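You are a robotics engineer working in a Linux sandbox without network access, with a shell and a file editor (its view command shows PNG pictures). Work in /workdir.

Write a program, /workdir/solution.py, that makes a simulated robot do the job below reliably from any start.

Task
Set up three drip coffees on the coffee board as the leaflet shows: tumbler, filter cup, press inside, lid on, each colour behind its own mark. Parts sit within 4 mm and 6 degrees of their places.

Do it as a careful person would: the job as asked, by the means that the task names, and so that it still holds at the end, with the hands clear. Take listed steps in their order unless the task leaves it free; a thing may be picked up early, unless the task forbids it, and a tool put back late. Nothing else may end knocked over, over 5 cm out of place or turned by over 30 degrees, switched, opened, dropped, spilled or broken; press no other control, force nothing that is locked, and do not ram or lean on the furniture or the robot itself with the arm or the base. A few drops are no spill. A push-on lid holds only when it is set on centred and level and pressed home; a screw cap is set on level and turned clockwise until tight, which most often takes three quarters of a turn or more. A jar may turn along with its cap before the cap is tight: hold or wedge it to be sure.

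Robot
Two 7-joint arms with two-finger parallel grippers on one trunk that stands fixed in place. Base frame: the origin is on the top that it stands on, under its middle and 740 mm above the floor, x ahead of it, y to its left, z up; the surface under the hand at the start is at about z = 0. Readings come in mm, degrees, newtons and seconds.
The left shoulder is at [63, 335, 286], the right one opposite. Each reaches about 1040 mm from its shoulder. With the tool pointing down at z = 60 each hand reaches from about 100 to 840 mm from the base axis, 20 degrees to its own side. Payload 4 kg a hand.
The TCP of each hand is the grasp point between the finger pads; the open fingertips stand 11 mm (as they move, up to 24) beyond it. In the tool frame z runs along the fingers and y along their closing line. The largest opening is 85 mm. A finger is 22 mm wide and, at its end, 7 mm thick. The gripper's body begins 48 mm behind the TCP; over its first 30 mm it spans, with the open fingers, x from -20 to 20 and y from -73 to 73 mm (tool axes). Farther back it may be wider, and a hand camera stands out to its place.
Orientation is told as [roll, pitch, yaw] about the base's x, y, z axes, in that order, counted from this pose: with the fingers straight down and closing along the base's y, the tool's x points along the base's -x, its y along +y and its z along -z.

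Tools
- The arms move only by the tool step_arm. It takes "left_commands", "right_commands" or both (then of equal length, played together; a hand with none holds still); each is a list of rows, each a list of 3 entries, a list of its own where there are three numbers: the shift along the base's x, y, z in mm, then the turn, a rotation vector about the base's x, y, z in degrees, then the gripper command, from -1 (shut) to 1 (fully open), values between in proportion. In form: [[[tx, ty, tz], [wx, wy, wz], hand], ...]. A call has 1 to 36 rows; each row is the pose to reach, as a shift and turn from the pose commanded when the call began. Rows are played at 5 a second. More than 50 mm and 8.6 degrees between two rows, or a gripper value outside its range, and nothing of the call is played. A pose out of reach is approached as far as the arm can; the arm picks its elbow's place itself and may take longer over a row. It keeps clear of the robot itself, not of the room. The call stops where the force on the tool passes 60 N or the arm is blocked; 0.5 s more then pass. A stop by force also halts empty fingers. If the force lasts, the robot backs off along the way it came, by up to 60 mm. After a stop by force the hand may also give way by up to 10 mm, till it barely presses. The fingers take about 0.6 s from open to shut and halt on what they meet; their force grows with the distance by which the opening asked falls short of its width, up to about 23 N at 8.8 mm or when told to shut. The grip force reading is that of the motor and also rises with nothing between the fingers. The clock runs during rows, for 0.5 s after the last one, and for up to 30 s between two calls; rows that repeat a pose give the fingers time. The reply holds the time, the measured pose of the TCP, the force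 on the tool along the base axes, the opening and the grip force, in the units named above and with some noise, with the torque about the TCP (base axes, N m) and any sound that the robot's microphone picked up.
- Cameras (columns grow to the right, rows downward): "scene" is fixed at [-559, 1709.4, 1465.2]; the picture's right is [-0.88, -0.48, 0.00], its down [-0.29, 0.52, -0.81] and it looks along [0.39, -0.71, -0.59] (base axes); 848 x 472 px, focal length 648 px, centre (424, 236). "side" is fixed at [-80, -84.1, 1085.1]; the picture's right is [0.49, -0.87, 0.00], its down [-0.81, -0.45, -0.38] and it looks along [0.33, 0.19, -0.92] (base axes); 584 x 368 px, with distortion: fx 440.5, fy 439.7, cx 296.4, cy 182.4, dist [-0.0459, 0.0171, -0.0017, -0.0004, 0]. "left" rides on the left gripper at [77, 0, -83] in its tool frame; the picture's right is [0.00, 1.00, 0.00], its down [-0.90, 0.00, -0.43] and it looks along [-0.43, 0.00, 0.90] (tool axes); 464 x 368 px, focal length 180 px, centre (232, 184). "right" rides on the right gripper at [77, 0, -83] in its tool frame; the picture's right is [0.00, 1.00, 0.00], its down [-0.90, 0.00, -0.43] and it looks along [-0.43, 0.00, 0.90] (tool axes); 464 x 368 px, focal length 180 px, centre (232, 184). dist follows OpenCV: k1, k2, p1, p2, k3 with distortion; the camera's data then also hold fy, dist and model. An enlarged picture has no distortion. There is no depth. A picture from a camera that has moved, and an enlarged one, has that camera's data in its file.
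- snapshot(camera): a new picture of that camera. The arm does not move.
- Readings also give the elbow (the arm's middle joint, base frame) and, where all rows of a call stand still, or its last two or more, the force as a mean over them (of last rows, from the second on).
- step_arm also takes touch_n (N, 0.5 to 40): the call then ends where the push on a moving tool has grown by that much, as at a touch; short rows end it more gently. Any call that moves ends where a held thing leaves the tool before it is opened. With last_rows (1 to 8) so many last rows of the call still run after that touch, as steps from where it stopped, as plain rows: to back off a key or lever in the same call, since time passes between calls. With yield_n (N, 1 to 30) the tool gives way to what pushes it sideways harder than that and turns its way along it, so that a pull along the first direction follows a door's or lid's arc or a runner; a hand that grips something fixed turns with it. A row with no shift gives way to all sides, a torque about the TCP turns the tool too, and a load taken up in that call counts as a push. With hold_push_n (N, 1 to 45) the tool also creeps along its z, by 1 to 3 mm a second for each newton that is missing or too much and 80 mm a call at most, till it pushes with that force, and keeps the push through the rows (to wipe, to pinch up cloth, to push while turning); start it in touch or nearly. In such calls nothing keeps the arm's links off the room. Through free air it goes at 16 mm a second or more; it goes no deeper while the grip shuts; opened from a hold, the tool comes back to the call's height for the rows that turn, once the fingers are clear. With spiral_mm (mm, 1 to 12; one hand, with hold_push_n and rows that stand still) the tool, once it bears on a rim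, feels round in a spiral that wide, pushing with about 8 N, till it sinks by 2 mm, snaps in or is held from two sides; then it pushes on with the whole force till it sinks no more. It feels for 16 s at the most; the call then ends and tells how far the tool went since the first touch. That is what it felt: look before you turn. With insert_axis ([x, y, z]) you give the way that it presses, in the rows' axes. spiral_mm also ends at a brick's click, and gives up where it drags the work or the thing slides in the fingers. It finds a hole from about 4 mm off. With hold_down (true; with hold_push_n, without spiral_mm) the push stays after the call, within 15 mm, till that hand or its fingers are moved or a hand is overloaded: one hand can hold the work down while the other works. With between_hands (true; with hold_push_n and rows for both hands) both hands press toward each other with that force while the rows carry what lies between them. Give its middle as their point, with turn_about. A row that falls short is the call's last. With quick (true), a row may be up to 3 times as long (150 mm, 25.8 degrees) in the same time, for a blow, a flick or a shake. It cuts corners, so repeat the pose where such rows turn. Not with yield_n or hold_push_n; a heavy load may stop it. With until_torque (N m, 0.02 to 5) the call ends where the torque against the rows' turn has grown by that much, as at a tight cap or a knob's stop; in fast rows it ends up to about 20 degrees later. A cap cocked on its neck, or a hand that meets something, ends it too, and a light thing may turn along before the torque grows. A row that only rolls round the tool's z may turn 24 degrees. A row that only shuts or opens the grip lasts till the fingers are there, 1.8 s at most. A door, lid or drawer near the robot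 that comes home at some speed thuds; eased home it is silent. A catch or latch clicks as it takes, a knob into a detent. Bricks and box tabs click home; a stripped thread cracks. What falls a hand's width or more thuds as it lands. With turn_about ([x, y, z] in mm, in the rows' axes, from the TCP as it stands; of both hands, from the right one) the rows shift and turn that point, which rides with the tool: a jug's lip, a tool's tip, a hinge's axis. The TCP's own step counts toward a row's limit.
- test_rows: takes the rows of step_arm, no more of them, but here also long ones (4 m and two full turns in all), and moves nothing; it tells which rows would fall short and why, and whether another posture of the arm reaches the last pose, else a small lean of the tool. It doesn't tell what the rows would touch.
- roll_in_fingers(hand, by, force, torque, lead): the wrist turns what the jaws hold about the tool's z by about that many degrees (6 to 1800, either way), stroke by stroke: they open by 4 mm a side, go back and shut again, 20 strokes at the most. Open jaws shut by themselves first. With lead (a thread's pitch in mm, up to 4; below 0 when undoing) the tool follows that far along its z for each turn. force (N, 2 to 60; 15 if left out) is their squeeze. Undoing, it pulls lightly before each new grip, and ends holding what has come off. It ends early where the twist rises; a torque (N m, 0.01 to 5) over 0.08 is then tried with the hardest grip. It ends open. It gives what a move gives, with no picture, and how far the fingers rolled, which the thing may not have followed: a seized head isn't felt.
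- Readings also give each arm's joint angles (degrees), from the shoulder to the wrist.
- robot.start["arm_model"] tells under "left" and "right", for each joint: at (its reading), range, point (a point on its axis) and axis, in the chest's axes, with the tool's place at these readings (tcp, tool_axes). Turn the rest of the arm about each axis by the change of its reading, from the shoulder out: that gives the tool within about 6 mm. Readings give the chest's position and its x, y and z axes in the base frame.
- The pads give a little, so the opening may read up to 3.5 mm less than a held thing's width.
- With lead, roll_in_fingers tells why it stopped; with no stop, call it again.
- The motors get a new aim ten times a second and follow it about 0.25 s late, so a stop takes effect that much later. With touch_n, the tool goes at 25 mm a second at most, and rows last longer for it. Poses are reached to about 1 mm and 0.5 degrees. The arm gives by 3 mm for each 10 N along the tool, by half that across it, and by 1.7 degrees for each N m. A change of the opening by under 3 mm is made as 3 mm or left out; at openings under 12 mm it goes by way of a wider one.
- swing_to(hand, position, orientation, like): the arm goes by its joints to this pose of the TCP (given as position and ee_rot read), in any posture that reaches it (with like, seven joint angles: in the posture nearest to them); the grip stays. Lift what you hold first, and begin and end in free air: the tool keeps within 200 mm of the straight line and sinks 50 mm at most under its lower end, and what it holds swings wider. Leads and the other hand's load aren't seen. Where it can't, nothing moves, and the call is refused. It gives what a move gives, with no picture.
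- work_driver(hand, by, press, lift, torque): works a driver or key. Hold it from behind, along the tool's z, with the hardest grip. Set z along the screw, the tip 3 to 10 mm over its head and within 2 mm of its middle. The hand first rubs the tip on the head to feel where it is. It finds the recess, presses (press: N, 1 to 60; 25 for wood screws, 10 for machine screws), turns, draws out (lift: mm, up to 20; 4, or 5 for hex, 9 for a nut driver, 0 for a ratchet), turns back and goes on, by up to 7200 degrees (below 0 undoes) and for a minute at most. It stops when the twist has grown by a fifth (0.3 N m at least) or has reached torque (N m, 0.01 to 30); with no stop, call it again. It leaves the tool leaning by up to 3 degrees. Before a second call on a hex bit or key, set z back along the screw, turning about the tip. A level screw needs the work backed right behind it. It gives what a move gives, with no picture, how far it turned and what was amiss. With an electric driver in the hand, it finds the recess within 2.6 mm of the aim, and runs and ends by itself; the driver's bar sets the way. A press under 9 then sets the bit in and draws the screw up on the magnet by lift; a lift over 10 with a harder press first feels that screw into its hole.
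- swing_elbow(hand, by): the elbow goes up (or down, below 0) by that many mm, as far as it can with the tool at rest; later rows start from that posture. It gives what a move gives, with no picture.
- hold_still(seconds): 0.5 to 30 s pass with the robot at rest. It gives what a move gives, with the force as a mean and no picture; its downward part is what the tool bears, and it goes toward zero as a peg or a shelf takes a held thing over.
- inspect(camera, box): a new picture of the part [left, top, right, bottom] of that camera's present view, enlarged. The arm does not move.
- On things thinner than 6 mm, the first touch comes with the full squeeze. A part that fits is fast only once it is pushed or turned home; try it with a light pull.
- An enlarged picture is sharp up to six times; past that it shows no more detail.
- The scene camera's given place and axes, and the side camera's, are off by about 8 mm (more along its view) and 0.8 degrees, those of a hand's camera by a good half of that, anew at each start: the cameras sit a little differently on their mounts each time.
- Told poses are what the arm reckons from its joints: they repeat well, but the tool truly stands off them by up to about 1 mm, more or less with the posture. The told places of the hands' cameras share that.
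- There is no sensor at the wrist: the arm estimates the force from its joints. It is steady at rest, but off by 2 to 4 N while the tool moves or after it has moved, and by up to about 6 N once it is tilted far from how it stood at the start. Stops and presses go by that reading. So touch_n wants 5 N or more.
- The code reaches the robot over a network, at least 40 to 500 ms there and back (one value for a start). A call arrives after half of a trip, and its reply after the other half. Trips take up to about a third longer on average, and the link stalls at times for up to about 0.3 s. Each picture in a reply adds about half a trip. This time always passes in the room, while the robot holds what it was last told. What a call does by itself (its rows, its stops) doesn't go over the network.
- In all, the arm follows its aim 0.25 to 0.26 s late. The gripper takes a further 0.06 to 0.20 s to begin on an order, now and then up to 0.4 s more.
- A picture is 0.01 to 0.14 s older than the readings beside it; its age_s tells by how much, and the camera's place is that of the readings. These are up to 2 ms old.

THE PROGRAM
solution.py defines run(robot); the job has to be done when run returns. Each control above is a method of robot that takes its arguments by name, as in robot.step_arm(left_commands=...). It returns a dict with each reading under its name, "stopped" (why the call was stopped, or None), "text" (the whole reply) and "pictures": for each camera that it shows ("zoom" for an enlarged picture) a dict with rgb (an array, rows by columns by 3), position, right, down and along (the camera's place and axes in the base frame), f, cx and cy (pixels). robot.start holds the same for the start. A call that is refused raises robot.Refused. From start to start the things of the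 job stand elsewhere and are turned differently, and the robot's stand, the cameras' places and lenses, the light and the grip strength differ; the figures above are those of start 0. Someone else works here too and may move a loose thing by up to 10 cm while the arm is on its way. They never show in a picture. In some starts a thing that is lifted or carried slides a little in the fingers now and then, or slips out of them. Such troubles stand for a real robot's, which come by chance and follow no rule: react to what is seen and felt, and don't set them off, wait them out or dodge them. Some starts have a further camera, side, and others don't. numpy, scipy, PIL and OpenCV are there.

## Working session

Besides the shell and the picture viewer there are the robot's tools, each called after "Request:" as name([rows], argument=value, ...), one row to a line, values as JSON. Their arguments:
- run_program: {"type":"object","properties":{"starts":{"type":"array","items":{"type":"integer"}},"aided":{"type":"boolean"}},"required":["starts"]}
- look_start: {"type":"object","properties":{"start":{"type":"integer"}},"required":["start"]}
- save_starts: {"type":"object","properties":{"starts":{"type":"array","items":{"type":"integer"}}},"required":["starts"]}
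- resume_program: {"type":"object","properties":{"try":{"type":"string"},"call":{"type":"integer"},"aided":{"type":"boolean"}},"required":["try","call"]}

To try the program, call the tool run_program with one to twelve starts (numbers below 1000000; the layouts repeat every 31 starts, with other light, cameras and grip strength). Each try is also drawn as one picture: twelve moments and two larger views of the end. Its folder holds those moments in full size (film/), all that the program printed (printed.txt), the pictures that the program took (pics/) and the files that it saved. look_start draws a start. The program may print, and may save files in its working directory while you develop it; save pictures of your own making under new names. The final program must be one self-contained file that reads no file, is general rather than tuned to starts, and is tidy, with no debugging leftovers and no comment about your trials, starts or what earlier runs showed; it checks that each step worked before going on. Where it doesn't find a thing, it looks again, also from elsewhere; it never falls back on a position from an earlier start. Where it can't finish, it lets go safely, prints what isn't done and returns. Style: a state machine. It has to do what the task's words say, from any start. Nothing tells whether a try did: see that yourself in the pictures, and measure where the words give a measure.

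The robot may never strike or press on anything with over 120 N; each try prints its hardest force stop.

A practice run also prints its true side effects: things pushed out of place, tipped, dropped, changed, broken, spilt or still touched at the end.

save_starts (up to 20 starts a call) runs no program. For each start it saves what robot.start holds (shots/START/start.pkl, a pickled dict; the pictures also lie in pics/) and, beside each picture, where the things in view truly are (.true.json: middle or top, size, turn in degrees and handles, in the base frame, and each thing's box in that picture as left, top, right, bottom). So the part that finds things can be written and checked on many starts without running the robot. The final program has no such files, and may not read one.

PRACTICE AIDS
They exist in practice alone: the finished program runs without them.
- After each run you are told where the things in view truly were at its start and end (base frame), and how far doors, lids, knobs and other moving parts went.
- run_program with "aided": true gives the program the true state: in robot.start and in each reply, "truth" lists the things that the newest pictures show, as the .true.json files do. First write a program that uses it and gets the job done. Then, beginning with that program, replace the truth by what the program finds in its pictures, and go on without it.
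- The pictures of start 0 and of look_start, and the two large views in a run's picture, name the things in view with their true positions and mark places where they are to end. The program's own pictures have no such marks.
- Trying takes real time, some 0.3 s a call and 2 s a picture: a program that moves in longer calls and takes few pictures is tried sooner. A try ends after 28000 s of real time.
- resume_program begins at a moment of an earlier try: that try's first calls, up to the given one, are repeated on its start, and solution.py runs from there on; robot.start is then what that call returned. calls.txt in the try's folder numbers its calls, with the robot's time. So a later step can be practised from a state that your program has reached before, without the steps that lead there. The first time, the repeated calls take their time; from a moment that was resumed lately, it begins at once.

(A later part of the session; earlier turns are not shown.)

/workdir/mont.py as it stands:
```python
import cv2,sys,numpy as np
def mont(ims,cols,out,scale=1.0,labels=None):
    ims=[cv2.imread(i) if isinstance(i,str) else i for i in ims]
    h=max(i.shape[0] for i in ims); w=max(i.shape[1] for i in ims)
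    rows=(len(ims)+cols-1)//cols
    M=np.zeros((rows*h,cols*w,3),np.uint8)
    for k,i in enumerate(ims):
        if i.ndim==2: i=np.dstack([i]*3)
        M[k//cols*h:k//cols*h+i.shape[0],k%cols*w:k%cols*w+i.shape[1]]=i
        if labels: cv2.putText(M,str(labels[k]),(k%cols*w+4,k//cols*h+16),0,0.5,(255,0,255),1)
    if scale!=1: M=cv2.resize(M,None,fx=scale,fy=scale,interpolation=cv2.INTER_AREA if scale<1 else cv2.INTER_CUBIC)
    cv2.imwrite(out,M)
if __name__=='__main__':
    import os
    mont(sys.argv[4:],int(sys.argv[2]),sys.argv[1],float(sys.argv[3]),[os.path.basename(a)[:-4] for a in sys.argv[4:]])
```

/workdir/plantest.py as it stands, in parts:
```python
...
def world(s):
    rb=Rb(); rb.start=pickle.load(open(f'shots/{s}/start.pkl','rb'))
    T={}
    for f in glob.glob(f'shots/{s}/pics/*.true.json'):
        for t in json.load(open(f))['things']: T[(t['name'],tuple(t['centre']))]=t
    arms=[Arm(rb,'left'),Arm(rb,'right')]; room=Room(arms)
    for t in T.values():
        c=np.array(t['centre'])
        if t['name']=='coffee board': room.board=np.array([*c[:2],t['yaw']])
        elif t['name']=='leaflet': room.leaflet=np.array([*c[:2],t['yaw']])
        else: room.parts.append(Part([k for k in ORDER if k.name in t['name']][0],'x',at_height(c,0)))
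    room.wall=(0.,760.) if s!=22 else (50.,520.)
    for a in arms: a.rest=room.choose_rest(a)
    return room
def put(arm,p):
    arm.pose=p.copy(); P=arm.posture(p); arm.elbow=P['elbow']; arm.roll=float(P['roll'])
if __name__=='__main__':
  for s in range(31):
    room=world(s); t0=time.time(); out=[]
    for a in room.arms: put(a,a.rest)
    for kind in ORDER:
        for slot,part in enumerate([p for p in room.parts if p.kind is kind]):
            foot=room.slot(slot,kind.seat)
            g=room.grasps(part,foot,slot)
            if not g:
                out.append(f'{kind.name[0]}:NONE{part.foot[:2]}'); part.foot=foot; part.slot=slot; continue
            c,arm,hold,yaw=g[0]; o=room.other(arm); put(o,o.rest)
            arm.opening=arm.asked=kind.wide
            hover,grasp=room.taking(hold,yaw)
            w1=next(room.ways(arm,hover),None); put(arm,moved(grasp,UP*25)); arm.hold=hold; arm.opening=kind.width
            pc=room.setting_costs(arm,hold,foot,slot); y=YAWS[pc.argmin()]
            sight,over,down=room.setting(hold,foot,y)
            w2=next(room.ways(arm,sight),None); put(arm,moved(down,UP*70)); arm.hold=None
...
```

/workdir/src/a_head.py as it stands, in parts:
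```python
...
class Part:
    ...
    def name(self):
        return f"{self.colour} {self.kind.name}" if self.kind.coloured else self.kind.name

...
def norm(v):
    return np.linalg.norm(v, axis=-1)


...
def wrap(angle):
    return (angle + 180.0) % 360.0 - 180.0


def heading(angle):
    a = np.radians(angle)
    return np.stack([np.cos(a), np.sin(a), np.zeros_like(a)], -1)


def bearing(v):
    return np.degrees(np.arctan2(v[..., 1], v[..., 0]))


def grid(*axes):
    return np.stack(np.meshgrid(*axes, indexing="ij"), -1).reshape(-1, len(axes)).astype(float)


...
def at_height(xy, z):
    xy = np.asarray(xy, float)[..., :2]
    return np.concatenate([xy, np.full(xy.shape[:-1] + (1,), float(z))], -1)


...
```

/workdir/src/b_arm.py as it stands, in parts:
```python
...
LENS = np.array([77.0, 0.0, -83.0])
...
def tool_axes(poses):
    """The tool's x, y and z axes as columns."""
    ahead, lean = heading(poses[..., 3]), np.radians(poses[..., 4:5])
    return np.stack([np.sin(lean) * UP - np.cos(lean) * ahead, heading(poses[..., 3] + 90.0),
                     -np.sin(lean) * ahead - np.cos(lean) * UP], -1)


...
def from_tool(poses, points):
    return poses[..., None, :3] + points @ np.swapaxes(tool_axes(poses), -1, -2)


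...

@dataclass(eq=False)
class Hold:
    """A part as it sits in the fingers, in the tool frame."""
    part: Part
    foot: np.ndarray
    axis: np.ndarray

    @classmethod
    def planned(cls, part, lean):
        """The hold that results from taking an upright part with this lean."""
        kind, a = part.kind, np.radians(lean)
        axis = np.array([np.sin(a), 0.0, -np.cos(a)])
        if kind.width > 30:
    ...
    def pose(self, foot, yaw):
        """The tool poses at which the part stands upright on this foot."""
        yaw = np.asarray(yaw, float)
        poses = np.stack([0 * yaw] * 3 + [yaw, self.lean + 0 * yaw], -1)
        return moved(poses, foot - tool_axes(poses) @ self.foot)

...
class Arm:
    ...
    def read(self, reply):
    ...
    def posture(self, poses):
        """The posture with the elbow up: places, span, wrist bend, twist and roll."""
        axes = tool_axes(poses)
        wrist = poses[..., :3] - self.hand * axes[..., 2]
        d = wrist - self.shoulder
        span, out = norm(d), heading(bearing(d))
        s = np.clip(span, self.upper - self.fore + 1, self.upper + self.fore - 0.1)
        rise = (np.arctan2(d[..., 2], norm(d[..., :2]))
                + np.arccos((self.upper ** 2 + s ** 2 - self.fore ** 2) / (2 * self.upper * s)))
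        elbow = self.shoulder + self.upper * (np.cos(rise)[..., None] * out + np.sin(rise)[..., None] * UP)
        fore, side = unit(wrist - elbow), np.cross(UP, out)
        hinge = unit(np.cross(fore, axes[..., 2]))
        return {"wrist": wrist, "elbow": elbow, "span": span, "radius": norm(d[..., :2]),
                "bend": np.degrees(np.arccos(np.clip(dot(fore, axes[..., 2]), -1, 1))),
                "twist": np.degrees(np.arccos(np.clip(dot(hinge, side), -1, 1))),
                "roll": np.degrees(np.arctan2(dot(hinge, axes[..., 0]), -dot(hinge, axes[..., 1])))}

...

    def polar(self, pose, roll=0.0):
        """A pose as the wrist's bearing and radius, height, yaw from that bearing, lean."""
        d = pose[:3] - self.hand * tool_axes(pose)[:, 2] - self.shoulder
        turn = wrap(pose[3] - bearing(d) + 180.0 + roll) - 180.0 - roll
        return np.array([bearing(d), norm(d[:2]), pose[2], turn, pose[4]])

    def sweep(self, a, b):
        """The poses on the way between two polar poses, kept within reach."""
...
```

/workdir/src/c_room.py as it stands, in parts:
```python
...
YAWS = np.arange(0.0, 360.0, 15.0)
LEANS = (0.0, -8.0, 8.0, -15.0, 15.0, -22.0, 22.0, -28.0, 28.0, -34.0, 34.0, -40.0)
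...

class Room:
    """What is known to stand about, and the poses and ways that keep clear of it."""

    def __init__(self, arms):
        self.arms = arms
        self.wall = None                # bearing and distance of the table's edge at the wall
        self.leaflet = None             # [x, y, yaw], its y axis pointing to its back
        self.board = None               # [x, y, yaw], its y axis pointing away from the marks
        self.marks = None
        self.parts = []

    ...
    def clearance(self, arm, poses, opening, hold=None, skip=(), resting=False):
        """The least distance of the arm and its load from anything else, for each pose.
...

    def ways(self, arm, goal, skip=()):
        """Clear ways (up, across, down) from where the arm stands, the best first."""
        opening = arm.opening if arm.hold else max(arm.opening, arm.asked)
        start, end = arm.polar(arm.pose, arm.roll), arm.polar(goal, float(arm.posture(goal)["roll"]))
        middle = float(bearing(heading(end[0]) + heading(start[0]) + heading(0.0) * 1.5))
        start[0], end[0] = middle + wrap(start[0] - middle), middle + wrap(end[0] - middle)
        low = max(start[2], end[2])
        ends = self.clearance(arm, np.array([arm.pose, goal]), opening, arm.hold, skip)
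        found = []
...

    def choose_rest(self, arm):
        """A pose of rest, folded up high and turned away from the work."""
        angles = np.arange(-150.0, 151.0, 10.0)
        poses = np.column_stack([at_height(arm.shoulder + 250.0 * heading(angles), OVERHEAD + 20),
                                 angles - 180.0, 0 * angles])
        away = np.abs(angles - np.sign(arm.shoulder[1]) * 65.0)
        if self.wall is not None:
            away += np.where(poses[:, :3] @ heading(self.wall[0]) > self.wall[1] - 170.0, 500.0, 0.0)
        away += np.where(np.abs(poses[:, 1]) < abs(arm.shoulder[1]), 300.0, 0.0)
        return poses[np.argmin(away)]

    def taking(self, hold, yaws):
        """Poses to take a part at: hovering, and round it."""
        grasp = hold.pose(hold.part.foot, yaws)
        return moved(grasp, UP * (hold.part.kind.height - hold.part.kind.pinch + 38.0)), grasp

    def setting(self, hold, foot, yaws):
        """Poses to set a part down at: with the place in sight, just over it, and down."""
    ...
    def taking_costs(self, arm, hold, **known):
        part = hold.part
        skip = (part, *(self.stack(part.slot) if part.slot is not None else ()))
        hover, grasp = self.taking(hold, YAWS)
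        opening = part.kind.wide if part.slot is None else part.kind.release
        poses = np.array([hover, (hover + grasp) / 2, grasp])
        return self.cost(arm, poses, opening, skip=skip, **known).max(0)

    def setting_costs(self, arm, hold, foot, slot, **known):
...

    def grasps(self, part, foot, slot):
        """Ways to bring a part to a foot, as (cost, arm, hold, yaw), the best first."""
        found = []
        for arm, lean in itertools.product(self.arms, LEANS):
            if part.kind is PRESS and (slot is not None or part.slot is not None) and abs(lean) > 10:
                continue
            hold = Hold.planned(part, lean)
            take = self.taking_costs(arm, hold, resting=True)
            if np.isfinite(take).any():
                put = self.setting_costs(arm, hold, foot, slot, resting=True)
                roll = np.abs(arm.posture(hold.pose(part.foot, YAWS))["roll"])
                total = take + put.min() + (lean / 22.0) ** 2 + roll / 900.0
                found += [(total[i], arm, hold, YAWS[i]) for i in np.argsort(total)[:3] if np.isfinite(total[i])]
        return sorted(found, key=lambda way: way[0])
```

View /workdir/start0/pics/000_scene.png

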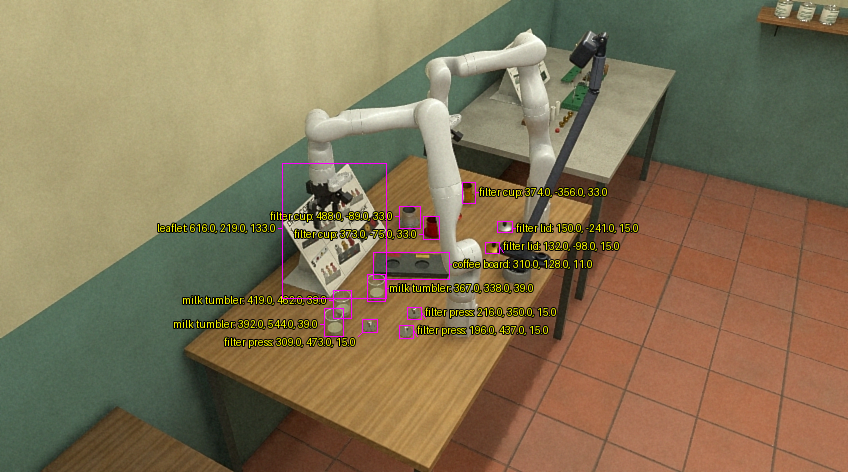

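```bash
cd /workdir && cat > dbg.py <<'E'
from plantest import *
from mont import mont
L=pickle.load(open('runs/006_start0/log.pkl','rb'))
print([ (i,l['tag']) for i,l in enumerate(L)])
L5=pickle.load(open('runs/005_start0/log.pkl','rb'))
print([ (i,l['tag']) for i,l in enumerate(L5)])
room=world(0)
for a in room.arms:
    print(a.name,a.roll_sign,a.shoulder,a.upper,a.fore,a.hand)
    for l in L[:8]+L5[::6]:
        a.read(l['st']); p=a.posture(a.pose); print(a.pose,a.roll,float(p['roll']),wrap(a.pose[3]-bearing(p['wrist']-a.shoulder)))
mont([l['pic']['rgb'][...,::-1].copy() for l in L5[11:35]],6,'v/a.png',0.62,[str(i+11)+l['tag'] for i,l in enumerate(L5[11:35])])
E
python dbg.py | uniq
```

```text
[(0, 'cal:left'), (1, 'cal:left'), (2, 'cal:left'), (3, 'cal:left'), (4, 'cal:right'), (5, 'cal:right'), (6, 'cal:right'), (7, 'cal:right'), (8, 'hand:right'), (9, 'hand:right'), (10, 'hand:right'), (11, 'cup:left'), (12, 'lid:left'), (13, 'tumbler:right'), (14, 'press:right'), (15, 'tumblerpre:left'), (16, 'tumblerheld:left'), (17, 'tumblerover:left'), (18, 'tumblerset:left'), (19, 'tumblerdone:left'), (20, 'cuppre:right'), (21, 'cupheld:right'), (22, 'cupover:right'), (23, 'cupset:right'), (24, 'cupdone:right'), (25, 'presspre:left'), (26, 'pressheld:left'), (27, 'pressover:left'), (28, 'pressset:left'), (29, 'pressdone:left'), (30, 'lidpre:right'), (31, 'lidheld:right'), (32, 'lidover:right'), (33, 'lidset:right'), (34, 'liddone:right')]
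[(0, 'cal-90:left'), (1, 'calz-90:left'), (2, 'cal-150:left'), (3, 'calz-150:left'), (4, 'cal-210:left'), (5, 'calz-210:left'), (6, 'cal-270:left'), (7, 'calz-270:left'), (8, 'cal-330:left'), (9, 'calz-330:left'), (10, 'recess:left'), (11, 'press:left'), (12, 'presspre:left'), (13, 'pressheld:left'), (14, 'pressheld:left'), (15, 'side:right'), (16, 'press_side:right'), (17, 'hand_side:right'), (18, 'hand_front:right'), (19, 'press_front:right'), (20, 'hand_back:right'), (21, 'tumbler:left'), (22, 'tumblerheld:left'), (23, 'tumblerheld:left'), (24, 'tumbler_side:right'), (25, 'tumbler_front:right'), (26, 'hand_front:right'), (27, 'tumblerset:left'), (28, 'tumblerdone:left'), (29, 'cup:right'), (30, 'cupheld:right'), (31, 'cupheld:right'), (32, 'cup_side:left'), (33, 'cup_below:left'), (34, 'cupdone:right'), (35, 'lid:right'), (36, 'lidheld:right'), (37, 'lid_side:left'), (38, 'lid_below:left'), (39, 'liddone:right'), (40, 'stack:scene')]
left 1.0 [ 59.9 329.9 285.8] 420.86028560556764 314.35479954980804 309.50171243468105
[309.6 128.  250.4 -64.    0.2] -152.0 155.08352140994845 -24.959981941230296
[ 360.5  127.6  130.1 -153.9   -0.2] -55.1 59.69538359312696 -120.10669021906887
[ 309.7  168.2  250.5 -244.2    0. ] 30.8 -31.284296957721054 148.71570304227896
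[270.3  98.5 169.6  60.3   0.2] 66.0 -72.35186845717358 107.83262028157833
[ 329.4  399.7  330.3 -180.2    0.2] 13.6 -14.787458524060595 165.22355238979003
[310.3 127.6 200.2 -89.9   0.2] -122.0 129.30226919122467 -50.815603263418154
[309.3 127.5 199.4  89.5  -0.4] 51.0 -50.90139067040825 128.86110565368563
[310.4 474.   26.7 -90.3   0. ] -6.6 59.79035598166063 -120.20964401833936
[330.2 100.  299.  -90.1   0.1] -125.6 130.37299250625637 -49.650977205458815
[ 329.8   99.3  319.9 -179.8    0. ] -37.9 40.71026289861036 -139.28973710138965
[330.2 329.5 329.9 -90.   -0.1] -95.5 89.94894148076003 -90.02971455051748
[330.1 329.9 330.3 -90.4   0.1] -93.1 89.73609636647979 -90.2851062196364
right -1.0 [  59.9 -330.1  285.8] 420.7495811049609 314.44314271422746 309.5000161550884
[ 330.1 -300.3  330.   -39.9    0.1] -134.2 133.90355711213832 -46.11176037396217
[ 330.1 -300.4  330.   -39.9    0.1] -134.2 133.9244769222203 -46.09083493674609
[310.5 127.5 250.3 -64.2  -0.3] -47.1 54.29443199210724 -125.6377663415449
[ 359.6  128.1  129.9 -154.1    0. ] 28.0 -30.912055883061335 149.08794411693867
[ 309.5  168.6  249.3 -243.7    0.4] 115.3 -127.35318619349859 52.712801404444974
[270.6  98.1 170.4  60.1  -0.2] 161.1 176.28357295014692 -3.708095627141347
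[ 330.1 -300.5  330.   -39.9    0.1] -134.2 133.94539838875954 -46.069907841471604
[ 330.1 -300.4  330.   -39.9    0.1] -134.2 133.9244769222203 -46.09083493674609
[ 330.8 -130.   229.6 -270.   -49.9] 38.4 -37.778564476542726 97.74500669370184
[ 330.8 -130.   229.6 -270.   -49.8] 38.4 -37.93124230076716 97.67290886144218
[ 372.8  -75.    48.6 -180.2    0.2] 63.2 -39.70419746436563 140.5129482945257
[ 351.3 -215.   210.  -180.     0. ] 29.4 -21.55350966386666 158.44649033613337
```

View /workdir/v/a.png

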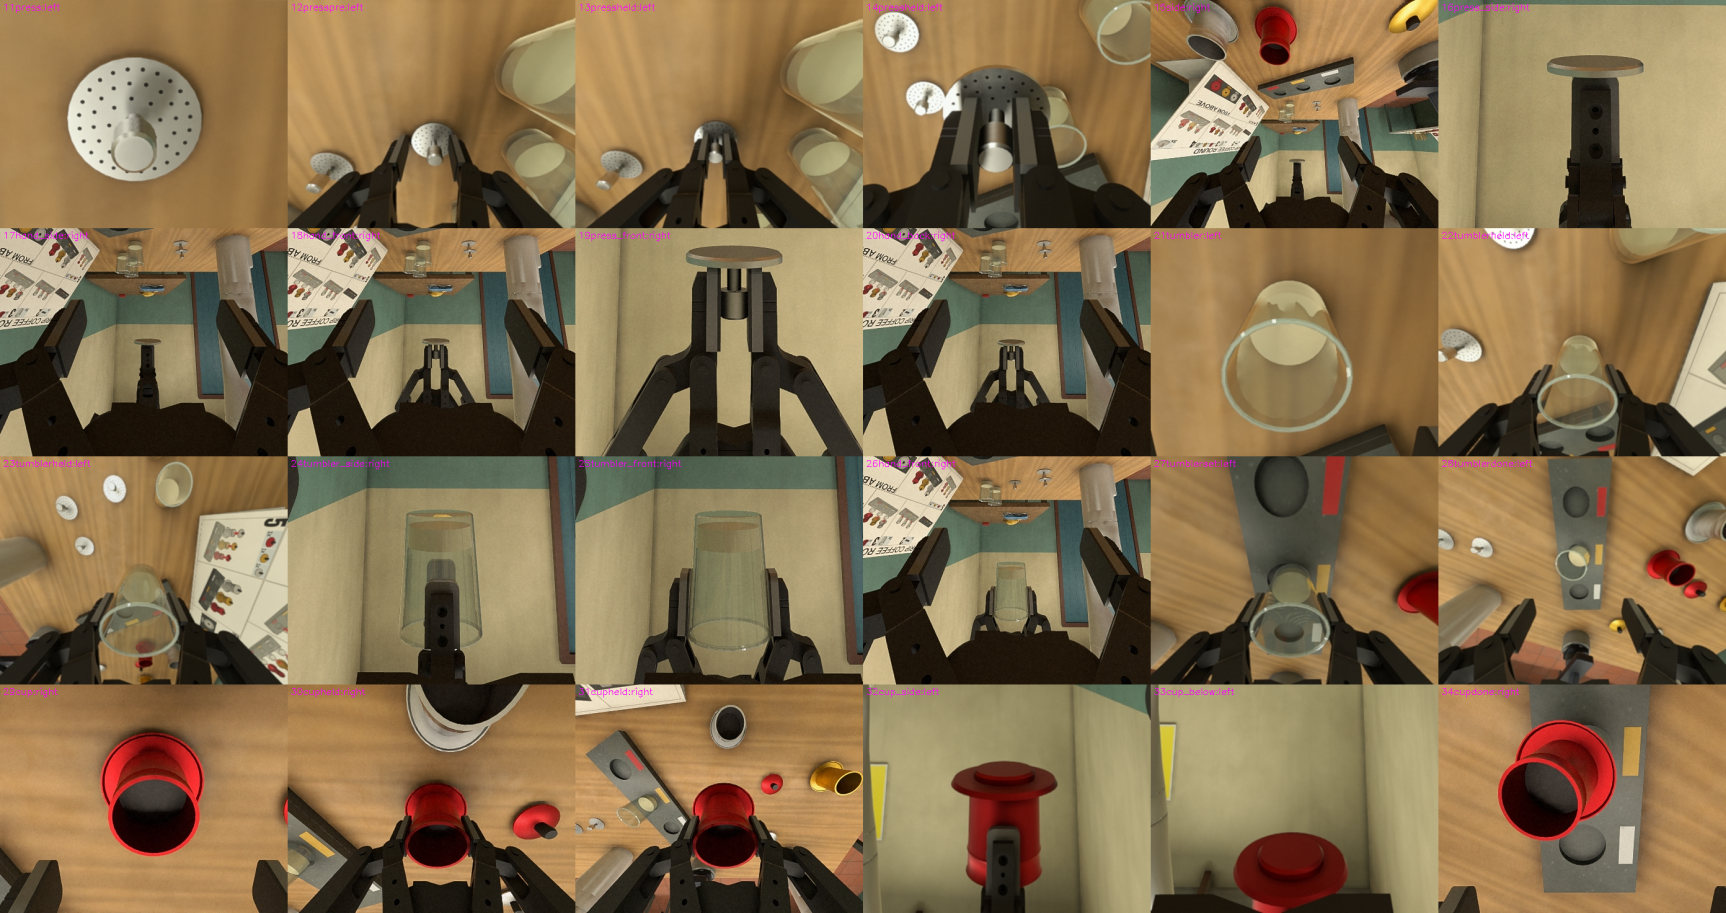

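```bash
cd /workdir && df -h . | tail -1; du -sh runs/*; ls runs/006_start0/pics | head -8; cat runs/006_start0/pics/$(ls runs/006_start0/pics | grep json | head -1); echo; head -c 1500 runs/006_start0/calls.txt; python - <<'E'
import pickle
L=pickle.load(open('/workdir/runs/006_start0/log.pkl','rb'))
print(L[17]['truth'])
print({k:v for k,v in L[17]['pic'].items() if k!='rgb'})
print(L[17]['st'].keys())
import numpy as np
for s in range(31):
    d=pickle.load(open(f'/workdir/shots/{s}/start.pkl','rb'))
    l,r=np.array(d['left_position']),np.array(d['right_position'])
    print(s,l,r,int(np.linalg.norm((l-r)[:2])),d['left_joint angles'][6],d['right_joint angles'][6],round(d['left_ee_rot'][2]),round(d['right_ee_rot'][2]))
E
```

```text
/dev/vda        252G  1.6G   80G   2% /
11M	runs/003_start0
1.4M	runs/004_start22
36M	runs/005_start0
34M	runs/006_start0
8.4M	runs/007_start0
000_left.json
000_left.png
000_right.json
000_right.png
000_scene.json
000_scene.png
000_side.json
000_side.png
{"position": [395.7, 432.8, 426.8], "right": [0.0003, 1.0, -0.0017], "down": [0.9015, 0.0004, 0.4329], "along": [0.4329, -0.0016, -0.9015], "f": 179.5, "cx": 232.0, "cy": 184.0, "age_s": 0.019}
1 2.1 s step_arm
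2 5.6 s step_arm
3 8.2 s step_arm
4 10.2 s hold_still
5 10.6 s inspect
6 12.8 s hold_still
7 16.3 s step_arm
8 18.3 s hold_still
9 18.7 s inspect
10 20.9 s hold_still
11 24.4 s step_arm
12 26.4 s hold_still
13 26.8 s inspect
14 28.9 s hold_still
15 31.7 s step_arm
16 33.6 s hold_still
17 34.1 s inspect
18 36.3 s hold_still
19 40.8 s step_arm
20 44.7 s step_arm
21 46.6 s hold_still
22 47.0 s inspect
23 49.2 s hold_still
24 52.7 s step_arm
25 54.7 s hold_still
26 55.1 s inspect
27 57.3 s hold_still
28 61.5 s step_arm
29 63.5 s hold_still
30 63.9 s inspect
31 66.1 s hold_still
32 68.8 s step_arm
33 70.8 s hold_still
34 71.2 s inspect
35 73.4 s hold_still
36 78.1 s step_arm
37 78.5 s snapshot
38 82.0 s step_arm
39 85.5 s step_arm
40 88.5 s step_arm
41 88.9 s inspect
42 94.2 s step_arm
43 94.6 s inspect
44 97.6 s step_arm
45 98.0 s inspect
46 101.2 s step_arm
47 104.7 s step_arm
48 108.2 s step_arm
49 111.8 s step_arm
50 114.5 s step_arm
51 115.0 s inspect
52 115.6 s inspect
53 119.3 s step_arm
54 123.8 s step_arm
55 127.5 s step_arm
56 130.8 s step_arm
57 131.3 s inspect
58 131.9 s inspect
59 136.0 s step_arm
60 139.6 s step_arm
61 143.9 s step_arm
62 146.2 s step_arm
63 146.7 s inspect
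64 148.2 s step_arm
65 149.6 s step_arm
66 151.5 s hold_still
67 154.2 s step_arm
68 156.1 s step_arm
69 156.5 s inspect
70 159.7 s step_arm
71 161.6 s step_arm
72 162.9 s step_arm
73 164.9 s hold_still
74 165.3 s inspect
75 169.3 s step_arm
76 169.7 s inspect
77 172.7 s step_arm
[{'name': 'coffee board', 'centre': [310.0, 128.0, 11.0], 'size': [340.0, 110.0, 22.0], 'yaw': 26.0, 'tilt': 0, 'foot_top_z': [0.0, 22.0]}, {'name': 'milk tumbler', 'centre': [290.0, 369.0, 27.0], 'size': [58.0, 58.0, 78.0], 'yaw': -109.0, 'tilt': 87, 'foot_top_z': [-16.0, 69.0]}, {'name': 'filter cup', 'centre': [488.0, -89.0, 33.0], 'size': [81.0, 81.0, 66.0], 'yaw': -57.0, 'tilt': 0, 'foot_top_z': [0.0, 66.0]}, {'name': 'filter press', 'centre': [216.0, 350.0, 15.0], 'size': [47.0, 47.0, 29.0], 'yaw': 29.0, 'tilt': 0, 'foot_top_z': [0.0, 29.0]}, {'name': 'filter lid', 'centre': [150.0, -241.0, 15.0], 'size': [60.0, 60.0, 30.0], 'yaw': -82.0, 'tilt': 0, 'foot_top_z': [0.0, 30.0]}, {'name': 'milk tumbler', 'centre': [419.0, 462.0, 39.0], 'size': [58.0, 58.0, 78.0], 'yaw': -80.0, 'tilt': 0, 'foot_top_z': [0.0, 78.0]}, {'name': 'filter cup', 'centre': [374.0, -356.0, 33.0], 'size': [81.0, 81.0, 66.0], 'yaw': -68.0, 'tilt': 0, 'foot_top_z': [0.0, 66.0]}, {'name': 'filter press', 'centre': [196.0, 437.0, 15.0], 'size': [47.0, 47.0, 29.0], 'yaw': -59.0, 'tilt': 0, 'foot_top_z': [0.0, 29.0]}, {'name': 'filter lid', 'centre': [132.0, -98.0, 15.0], 'size': [60.0, 60.0, 30.0], 'yaw': -89.0, 'tilt': 0, 'foot_top_z': [0.0, 30.0]}, {'name': 'milk tumbler', 'centre': [392.0, 544.0, 39.0], 'size': [58.0, 58.0, 78.0], 'yaw': -88.0, 'tilt': 0, 'foot_top_z': [0.0, 78.0]}, {'name': 'filter cup', 'centre': [373.0, -75.0, 33.0], 'size': [81.0, 81.0, 66.0], 'yaw': -93.0, 'tilt': 0, 'foot_top_z': [0.0, 66.0]}, {'name':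 'filter press', 'centre': [309.0, 473.0, 15.0], 'size': [47.0, 47.0, 29.0], 'yaw': -84.0, 'tilt': 0, 'foot_top_z': [0.0, 29.0]}, {'name': 'filter lid', 'centre': [353.0, -215.0, 15.0], 'size': [60.0, 60.0, 30.0], 'yaw': -81.0, 'tilt': 0, 'foot_top_z': [0.0, 30.0]}, {'name': 'leaflet', 'centre': [616.0, 219.0, 133.0], 'size': [420.0, 193.0, 265.0], 'yaw': -85.0, 'tilt': 0, 'foot_top_z': [0.0, 265.0]}]
{'position': array([375.4, 168.5, 184.2]), 'right': array([ 0.4426, -0.8967,  0.0025]), 'down': array([-0.8123, -0.3997,  0.4247]), 'along': array([-0.3799, -0.19  , -0.9053]), 'f': 358.9, 'cx': 232.2, 'cy': 129.0, 'age_s': 0.018}
dict_keys(['stopped', 'text', 'time_s', 'left_position', 'left_ee_rot', 'left_wrist_force', 'left_mean force', 'left_moment', 'left_opening', 'left_grasp_force', 'left_joint angles', 'left_elbow', 'right_position', 'right_ee_rot', 'right_wrist_force', 'right_mean force', 'right_moment', 'right_opening', 'right_grasp_force', 'right_joint angles', 'right_elbow', 'chest position', 'chest axes', 'truth'])
0 [472.4 432.6 343.8] [368.2 -78.2 336.8] 521 -143.7 137.3 0 0
1 [418.8 190.7 335.9] [ 424.8 -176.5  317.3] 367 138.8 144.2 0 0
2 [424.6 177.  308.3] [ 509.1 -188.9  242.4] 375 150.1 140.9 0 0
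3 [438.7 138.1 284.5] [ 496.2 -222.7  268.3] 365 137.2 142.9 0 0
4 [422.3 181.5 337.8] [ 429.5 -164.6  267.1] 346 152.4 140.7 0 0
5 [446.7 480.6 304.4] [375.7 -22.8 338.8] 508 -137.0 136.2 0 0
6 [454.1  73.5 350. ] [ 492.5 -357.9  295.4] 433 138.4 -148.3 0 0
7 [494.8 224.3 251.7] [ 483.8 -248.1  263.4] 472 150.1 138.2 0 0
8 [460.6 287.6 250.8] [372.5 -55.1 299.2] 353 161.4 135.6 0 0
9 [174.5 650.4 323.8] [375.   31.2 293.9] 650 -111.9 132.8 0 0
10 [475.4 408.2 259.5] [457.9 -39.4 248.7] 447 -148.0 137.1 0 0
11 [407.2 620.6 281.6] [376.2  11.4 334.7] 609 -135.7 133.3 0 0
12 [447.7 387.1 286.7] [373.3 -46.1 312. ] 439 -147.1 134.9 0 0
13 [543.5  -1.  291.4] [ 461.1 -493.8  297.5] 499 140.1 -142.8 0 0
14 [435.3 148.2 291.2] [ 439.2 -136.1  351.1] 284 144.4 143.1 0 0
15 [446.2 112.4 286.3] [ 463.1 -284.6  261.9] 397 139.5 132.2 0 0
16 [440.8 131.1 313.4] [ 489.9 -235.   248.1] 369 142.9 141.9 0 0
17 [535.2  94.  250.6] [ 366.6 -277.9  343.2] 408 141.2 133.2 0 0
18 [489.4 392.2 316.6] [374.6 -30.4 337.4] 437 -154.7 135.2 0 0
19 [439.7 132.  318.1] [ 474.8 -264.6  274.9] 398 145.0 139.7 0 0
20 [543.3 -22.1 308.6] [ 414.6 -627.8  270.2] 619 141.2 -135.4 0 0
21 [434.2 151.1 324.1] [ 420.8 -185.3  317.4] 336 143.9 140.4 0 0
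22 [373.6 -45.6 282.9] [ 462.4 -514.4  314.5] 477 132.3 -142.2 0 0
23 [409.7 474.9 346.4] [374.3  43.  311.9] 433 -146.2 130.1 0 0
24 [539.8 -62.4 330. ] [ 429.8 -591.9  278.7] 540 137.1 -137.4 0 0
25 [432.6 155.6 284.7] [ 520.7 -155.4  244.3] 323 142.3 140.1 0 0
26 [365.2  88.9 342.3] [ 449.7 -304.1  323.4] 401 138.4 140.1 0 0
27 [453.3  76.4 351.5] [ 451.6 -301.6  281.8] 378 141.2 134.4 0 0
28 [475.5 263.3 250.5] [ 496.4 -220.4  242.2] 484 154.7 141.1 0 0
29 [418.3 191.3 280.8] [ 536.6 -246.   245.1] 453 148.3 145.3 0 0
30 [534.7 212.6 252.2] [ 423.2 -180.8  346.5] 408 146.7 146.1 0 0
```

```bash
cd /workdir && python - <<'E'
import re
p='src/b_arm.py'; s=open(p).read()
s=s.replace('''np.arctan2(dot(hinge, axes[..., 0]), -dot(hinge, axes[..., 1]))''','''np.arctan2(-dot(hinge, axes[..., 0]), -dot(hinge, axes[..., 1]))''')
s=s.replace('''    def polar(self, pose, roll=0.0):
        """A pose as the wrist's bearing and radius, height, yaw from that bearing, lean."""
        d = pose[:3] - self.hand * tool_axes(pose)[:, 2] - self.shoulder
''','''    def polar(self, pose):
        """A pose as the wrist's bearing and radius, height, yaw from that bearing, lean."""
        posture = self.posture(pose)
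        d, roll = posture["wrist"] - self.shoulder, self.roll if pose is self.pose else posture["roll"]
''')
open(p,'w').write(s)
p='src/c_room.py'; s=open(p).read()
a=s.index('    def ways(self'); b=s.index('    def choose_rest')
s=s[:a]+'''    def ways(self, arm, start, goal, opening, **known):
        """Clear ways (up, across, down) between two poses, the best first."""
        ends = self.clearance(arm, np.array([start, goal]), opening, **known)
        start, end = arm.polar(start), arm.polar(goal)
        middle = float(bearing(heading(end[0]) + heading(start[0]) + heading(0.0) * 1.5))
        start[0], end[0] = middle + wrap(start[0] - middle), middle + wrap(end[0] - middle)
        low = max(start[2], end[2])
        found = []
        for rise, bulge, draw in itertools.product((0, 25, 50, 80, 120, 160, 210, 270), (0, 70, -70, 150), (0, 1)):
            if rise and low + rise > 420.0 or draw and not bulge:
                continue
            corners = np.array([start, start, (start + end) / 2, end, end])
            corners[1:4, 2] = low + rise
            corners[2 - draw:3 + draw, 1] += bulge
            legs = [arm.sweep(a, b) for a, b in zip(corners, corners[1:])]
            legs = [legs[0], np.vstack(legs[1:3]), legs[3]]
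            poses = np.vstack(legs)
            if not arm.passes(poses):
                continue
            gap = self.clearance(arm, poses, opening, **known)
            marks = from_tool(poses, np.array([np.zeros(3), LENS]))
            wanted = np.min([ends[i] - 1 + 0.15 * norm(marks - marks[i]).max(-1) for i in (0, -1)], 0).clip(None, 30.0)
            if (gap >= np.minimum(wanted, 8.0)).all():
                price = rise / 60 + abs(bulge) / 70 + 2 * draw + np.max(wanted - gap).clip(0) / 3
                legs = [leg for leg in legs if np.ptp(leg, axis=0).max() > 0.3]
                if price < 0.9:
                    yield legs
                else:
                    found.append((price, legs))
        for _, legs in sorted(found, key=lambda way: way[0]):
            yield legs

'''+s[b:]
s=s.replace('''        poses = np.array([hover, (hover + grasp) / 2, grasp])
        return self.cost(arm, poses, opening, skip=skip, **known).max(0)
''','''        poses = np.array([hover, (hover + grasp) / 2, grasp])
        return self.cost(arm, poses, opening, skip=skip, **known).max(0)
''')
a=s.index('    def grasps(self')
s=s[:a]+'''    def grasps(self, part, foot, slot):
        """Ways to bring a part to a foot, as (cost, arm, hold, yaw to take, yaw to set), the best first."""
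        found = []
        for arm, lean in itertools.product(self.arms, LEANS):
            if part.kind is PRESS and (slot is not None or part.slot is not None) and abs(lean) > 10:
                continue
            hold = Hold.planned(part, lean)
            take = self.taking_costs(arm, hold, resting=True)
            if np.isfinite(take).any():
                put = self.setting_costs(arm, hold, foot, slot, resting=True)
                roll = np.abs(arm.posture(hold.pose(part.foot, YAWS))["roll"])
                across = max(0.0, -part.foot[1] / arm.shoulder[1])
                total = take + put.min() + (lean / 22.0) ** 2 + roll / 900.0 + 3.0 * across
                found += [(total[i], arm, hold, YAWS[i], YAWS[put.argmin()])
                          for i in np.argsort(total)[:3] if np.isfinite(total[i])]
        return sorted(found, key=lambda way: way[0])

    def plan(self, part, foot, slot):
        """The best of these for which there is a clear way there and on, or None."""
        for cost, arm, hold, yaw, onward in self.grasps(part, foot, slot)[:12]:
            hover, _ = self.taking(hold, yaw)
            sight, _, _ = self.setting(hold, foot, onward)
            there = self.ways(arm, arm.rest, hover, part.kind.wide, resting=True)
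            on = self.ways(arm, hover, sight, part.kind.width, hold=hold, resting=True)
            if next(there, None) is not None and next(on, None) is not None:
                return Plan(cost, arm, hold, yaw, foot, slot)
        return None

    def free_spots(self, part):
        """Free places on the table, among the things that stand on it, the nearest first."""
        spots = at_height(grid(np.arange(100, 700, 40), np.arange(-700, 700, 40)), 0.0)
        inside = np.array([cv2.pointPolygonTest(self.table, spot[:2], True) > 0 for spot in spots])
        bases = np.min([norm(spots - arm.shoulder * [1, 1, 0]) for arm in self.arms], 0)
        free = self.gap(spots + 15.0 * UP, (part,)) - part.kind.radius
        price = norm(spots - part.foot) / 150 + 3 * np.clip(1 - free / 90, 0, 1) + np.clip(330 - bases, 0, None) / 25
        return [spots[i] for i in np.argsort(price) if inside[i] and free[i] > 30]

    def plan_by_stages(self, part, foot, slot):
        """Bring a part to a free spot from which it can go on to its place."""
        for spot in self.free_spots(part)[:40:2]:
            origin = part.foot, part.slot
            part.foot, part.slot = spot, None
            onward = self.plan(part, foot, slot)
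            part.foot, part.slot = origin
            plan = onward and self.plan(part, spot, None)
            if plan:
                return plan
        return None


'''
s=s.replace('''class Room:''','''@dataclass(eq=False)
class Plan:
    """How one part is taken, and where it goes."""
    cost: float
    arm: Arm
    hold: Hold
    yaw: float
    foot: np.ndarray
    slot: int


class Room:''')
s=s.replace('''        self.marks = None
''','''        self.marks = None               # the colour of each mark
        self.table = None               # a polygon that is known to be table
''')
open(p,'w').write(s)
p='src/b_arm.py'; s=open(p).read()
s=s.replace('''    def polar(self, pose):''','''    def passes(self, poses):
        """Whether the joints can follow these poses."""
        p = self.posture(poses)
        return (p["bend"].min() >= min(7.0, p["bend"][0]) and p["bend"].max() < 115 and p["twist"].max() < 100
                and p["radius"].min() > 90 and np.abs(p["roll"][len(poses) // 8:]).max() < 172)

    def polar(self, pose):''')
open(p,'w').write(s)
s=open('plantest.py').read()
a=s.index("if __name__")
s=s[:a].replace("    for a in arms: a.rest=room.choose_rest(a)\n","    for a in arms: a.rest=room.choose_rest(a)\n    room.table=cv2.convexHull(np.float32([p.foot[:2] for p in room.parts]+[a.shoulder[:2] for a in arms]+[room.leaflet[:2]]))\n")+'''if __name__=='__main__':
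  for s in range(int(sys.argv[1]),31,int(sys.argv[2])):
    room=world(s); t0=time.time(); out=[]
    for a in room.arms: put(a,a.rest)
    for kind in ORDER:
        for slot,part in enumerate([p for p in room.parts if p.kind is kind]):
            foot=room.slot(slot,kind.seat)
            pl=room.plan(part,foot,slot)
            if not pl:
                pl=room.plan_by_stages(part,foot,slot)
                if pl:
                    out.append(f"[{pl.arm.name[0].upper()}{pl.hold.lean:.0f}/{pl.cost:.1f} {part.foot[:2]}>{pl.foot[:2]}]"); part.foot=pl.foot; pl=room.plan(part,foot,slot)
            out.append(f"{kind.name[0]}:{pl.arm.name[0].upper()}{pl.hold.lean:.0f}/{pl.cost:.1f}" if pl else f'{kind.name[0]}:NONE{part.foot[:2]}')
            part.foot=foot; part.slot=slot
    print(s,' '.join(out),f'{time.time()-t0:.0f}s',flush=True)
'''
open('plantest.py','w').write(s)
E
export OMP_NUM_THREADS=1; (timeout 560 python plantest.py 0 2 > p0.txt 2>&1 &  timeout 560 python plantest.py 1 2 > p1.txt 2>&1; wait); sort -n p0.txt p1.txt
```

```text
0 t:L0/0.0 t:L0/0.1 t:L0/0.0 c:R0/0.0 c:R0/0.1 c:R0/0.0 p:R8/3.5 [L-15/1.1 [196. 437.]>[380. 340.]] p:L0/0.2 p:L-8/0.3 l:R-28/1.8 l:R-8/0.3 l:R0/0.3 7s
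1 t:L0/0.0 t:L0/0.0 t:L0/0.0 c:R0/0.1 c:R-8/0.2 c:R0/0.0 p:R0/2.6 p:L-8/0.5 p:L-8/0.3 l:R-28/1.8 l:R-8/0.4 l:R-8/0.3 7s
2 t:L0/0.0 t:L0/0.0 t:L-8/0.2 c:R0/0.0 c:R0/0.0 c:R0/0.0 p:R-8/3.2 p:L-8/0.3 [L-22/1.7 [141. 437.]>[380. 420.]] p:L0/0.1 l:R-28/1.8 l:R-15/1.3 l:R-8/0.3 9s
3 t:L-8/0.2 t:L0/0.0 t:L0/0.0 c:R0/0.0 c:R0/0.0 c:R0/0.0 p:R-8/2.9 [L-22/1.4 [186. 399.]>[380. 420.]] p:L0/0.1 p:R0/2.9 l:R-28/1.9 l:R-8/0.3 l:R-8/0.3 8s
4 t:L-15/0.5 t:L0/0.2 t:L0/0.1 c:R0/0.0 c:R0/0.0 c:R0/0.0 p:L-8/1.6 p:R8/3.3 p:L-8/0.9 l:R-8/0.5 l:R-28/1.8 l:R-8/0.3 8s
5 t:L0/0.0 t:L-8/0.3 t:L-22/1.4 c:R0/0.0 c:R0/0.0 c:R8/0.2 p:L-8/0.3 p:L-8/0.5 p:L-8/0.3 l:R-22/1.2 l:R-8/0.3 l:R8/0.6 10s
6 t:L0/0.0 t:L0/0.0 t:L0/0.0 c:R0/0.0 c:R0/0.0 c:R0/0.1 p:L-8/1.2 p:R0/2.8 [L-15/0.8 [213. 448.]>[420. 340.]] p:L0/0.1 l:R-22/1.2 l:R-22/1.3 l:R-22/1.7 8s
7 t:L0/0.0 t:L0/0.1 t:L0/0.0 c:R0/0.0 c:R0/0.0 c:R0/0.0 p:R0/2.0 p:L-8/0.8 p:L-8/0.3 l:R-22/1.6 l:R-8/0.3 l:R-8/0.3 8s
8 t:L0/0.1 t:L0/0.0 t:L0/0.0 c:R0/0.0 c:R-8/0.4 c:R0/0.0 p:R-8/2.7 p:L-8/0.3 p:L-8/0.3 l:R-22/1.2 l:R-8/0.3 l:R-8/0.3 8s
9 t:L-22/1.1 t:L0/0.4 t:L0/0.0 c:R0/0.2 c:R0/0.0 c:L0/0.0 p:R8/3.8 [L-28/1.9 [141. 424.]>[380. 420.]] p:L0/0.1 p:L-8/0.3 l:R-15/0.9 l:L-8/0.4 l:R-8/0.3 9s
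10 t:L-15/0.5 t:L0/0.0 t:L0/0.0 c:R0/0.0 c:R0/0.0 c:R0/0.0 p:L-8/0.3 [L-15/0.8 [186. 463.]>[340. 500.]] p:L0/0.2 p:L0/0.2 l:R-22/1.5 l:R-8/0.3 l:R-22/1.2 6s
11 t:L0/0.0 t:L-15/0.5 t:L-22/1.4 c:R0/0.0 c:R0/0.0 c:R8/0.4 [L-22/1.8 [174. 396.]>[380. 460.]] p:L0/0.1 p:L-8/0.3 p:L-8/0.3 l:R-8/0.3 l:L0/0.2 l:R-15/0.6 10s
12 t:L0/0.1 t:L0/0.0 t:L-15/0.9 c:R0/0.1 c:R0/0.1 c:R0/0.0 [L-28/2.1 [173. 334.]>[380. 420.]] p:L0/0.1 p:L-8/1.0 [L-22/1.3 [155. 464.]>[380. 420.]] p:L-8/0.3 l:R-22/1.2 l:R-8/0.3 l:R-22/1.2 9s
13 t:L0/0.0 t:L0/0.1 t:L0/0.1 c:R0/0.0 c:R0/0.0 c:R-8/0.1 p:L-8/0.7 p:R0/2.6 p:L-8/1.0 l:R-15/0.8 l:R-28/1.8 l:R0/0.2 9s
14 t:L-8/0.2 t:L0/0.0 t:L0/0.0 c:R0/0.1 c:R0/0.1 c:R0/0.0 p:R-8/2.7 p:R8/3.6 p:L-8/0.5 l:R-28/1.8 l:R-22/1.2 l:R-28/2.5 9s
15 t:L0/0.0 t:L0/0.0 t:L0/0.4 c:R0/0.0 c:R0/0.0 c:R0/0.3 p:L-8/0.3 p:R-8/3.4 p:R8/4.0 l:R-15/0.6 l:R-15/0.7 l:R-15/0.6 10s
16 t:L0/0.0 t:L0/0.0 t:L-8/1.2 c:R0/0.0 c:R0/0.1 c:R0/0.2 p:L-8/0.3 p:R-8/2.7 p:L-8/0.3 l:R-34/2.6 l:R-8/0.5 l:R-8/0.4 10s
17 t:L0/0.0 t:L0/0.2 t:L0/0.2 c:R0/0.1 c:R0/0.0 c:R0/0.1 p:R0/1.9 p:L-8/0.3 p:R8/3.6 l:R-28/1.9 l:R-8/0.4 l:R-8/0.5 6s
18 t:L0/0.2 t:L0/0.0 t:L0/0.0 c:R0/0.0 c:R0/0.1 c:R0/0.0 p:R8/2.7 [L-22/1.3 [194. 410.]>[340. 500.]] p:L0/0.2 p:L-8/0.3 l:R-28/1.8 l:R-8/0.3 l:R-8/0.3 9s
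19 t:L0/0.0 t:L0/0.0 t:L-8/0.2 c:R0/0.0 c:R0/0.0 c:R0/0.1 p:L0/0.1 p:R-8/4.9 p:L-8/0.3 l:R-8/0.3 l:R-8/0.3 l:R-15/0.6 11s
20 t:R0/0.0 t:L0/0.1 t:L-15/0.6 c:R0/0.0 c:R0/0.1 c:R-15/1.2 p:L0/0.1 p:L-8/0.3 p:R-8/2.6 l:R-8/0.3 l:R-8/0.3 l:R-8/0.6 8s
21 t:L0/0.0 t:L0/0.1 t:L0/0.1 c:R0/0.1 c:R0/0.0 c:R0/0.0 p:R0/2.1 p:R-8/4.4 p:L-8/0.3 l:R-15/0.6 l:R-8/0.5 l:R-15/1.1 8s
22 t:R-15/0.5 [R0/1.4 [257. 148.]>[ 460. -300.]] t:R0/0.0 t:R-8/2.1 c:R0/0.1 c:R15/1.2 c:R0/0.0 p:R-8/0.3 p:R0/0.1 p:R0/0.6 l:R0/0.2 l:R0/0.2 l:R0/0.2 61s
23 t:L-8/0.5 t:L0/0.0 t:L0/0.0 c:R0/0.0 c:R0/0.1 c:R0/0.0 p:R8/3.6 p:L-8/1.2 p:L0/0.2 l:R-22/1.2 l:R0/0.3 l:R-8/0.5 9s
24 t:L0/0.0 t:L0/0.0 t:L0/0.0 c:R-8/0.3 c:R0/0.2 c:R0/0.2 p:L-8/0.3 p:L0/0.2 p:R0/1.6 l:R-22/1.2 l:R-22/1.2 l:R0/0.2 6s
25 t:L-8/0.2 t:L-8/0.2 t:L-8/0.2 c:R0/0.0 c:R-8/0.1 c:R0/0.0 p:R-8/2.8 p:R8/3.8 p:L-8/0.3 l:R-22/1.7 l:R-8/0.3 l:R-22/1.7 7s
26 t:L0/0.0 t:L0/0.0 t:L0/0.1 c:R0/0.1 c:R0/0.0 c:R0/0.0 p:L-8/1.4 p:R0/2.9 p:R8/4.2 l:R-22/1.3 l:R-15/0.7 l:R-28/2.5 7s
27 t:L0/0.0 t:L0/0.1 t:L0/0.0 c:R0/0.0 c:R0/0.0 c:R0/0.0 p:L-8/1.0 p:L0/0.1 p:R8/3.4 l:R-22/1.5 l:R-15/1.0 l:R-15/0.6 5s
28 t:L0/0.0 t:L0/0.0 t:L-8/0.3 c:R0/0.0 c:R0/0.0 c:R0/0.1 p:R-8/2.6 p:L-8/0.8 p:L-8/0.4 l:R-8/0.3 l:R0/0.2 l:R-22/1.2 9s
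29 t:L0/0.1 t:L0/0.0 t:L0/0.0 c:R0/0.1 c:R0/0.2 c:R0/0.3 p:L-8/0.8 p:R8/3.9 p:L0/0.2 l:R-15/0.7 l:R-15/0.6 l:R-8/0.3 8s
30 t:L-8/0.1 t:L0/0.3 t:L0/0.2 c:R0/0.0 c:R0/0.0 c:R0/0.0 p:R0/2.2 p:R-8/3.6 p:L-8/1.2 l:R-22/1.6 l:R-22/1.6 l:R-8/0.3 7s
```

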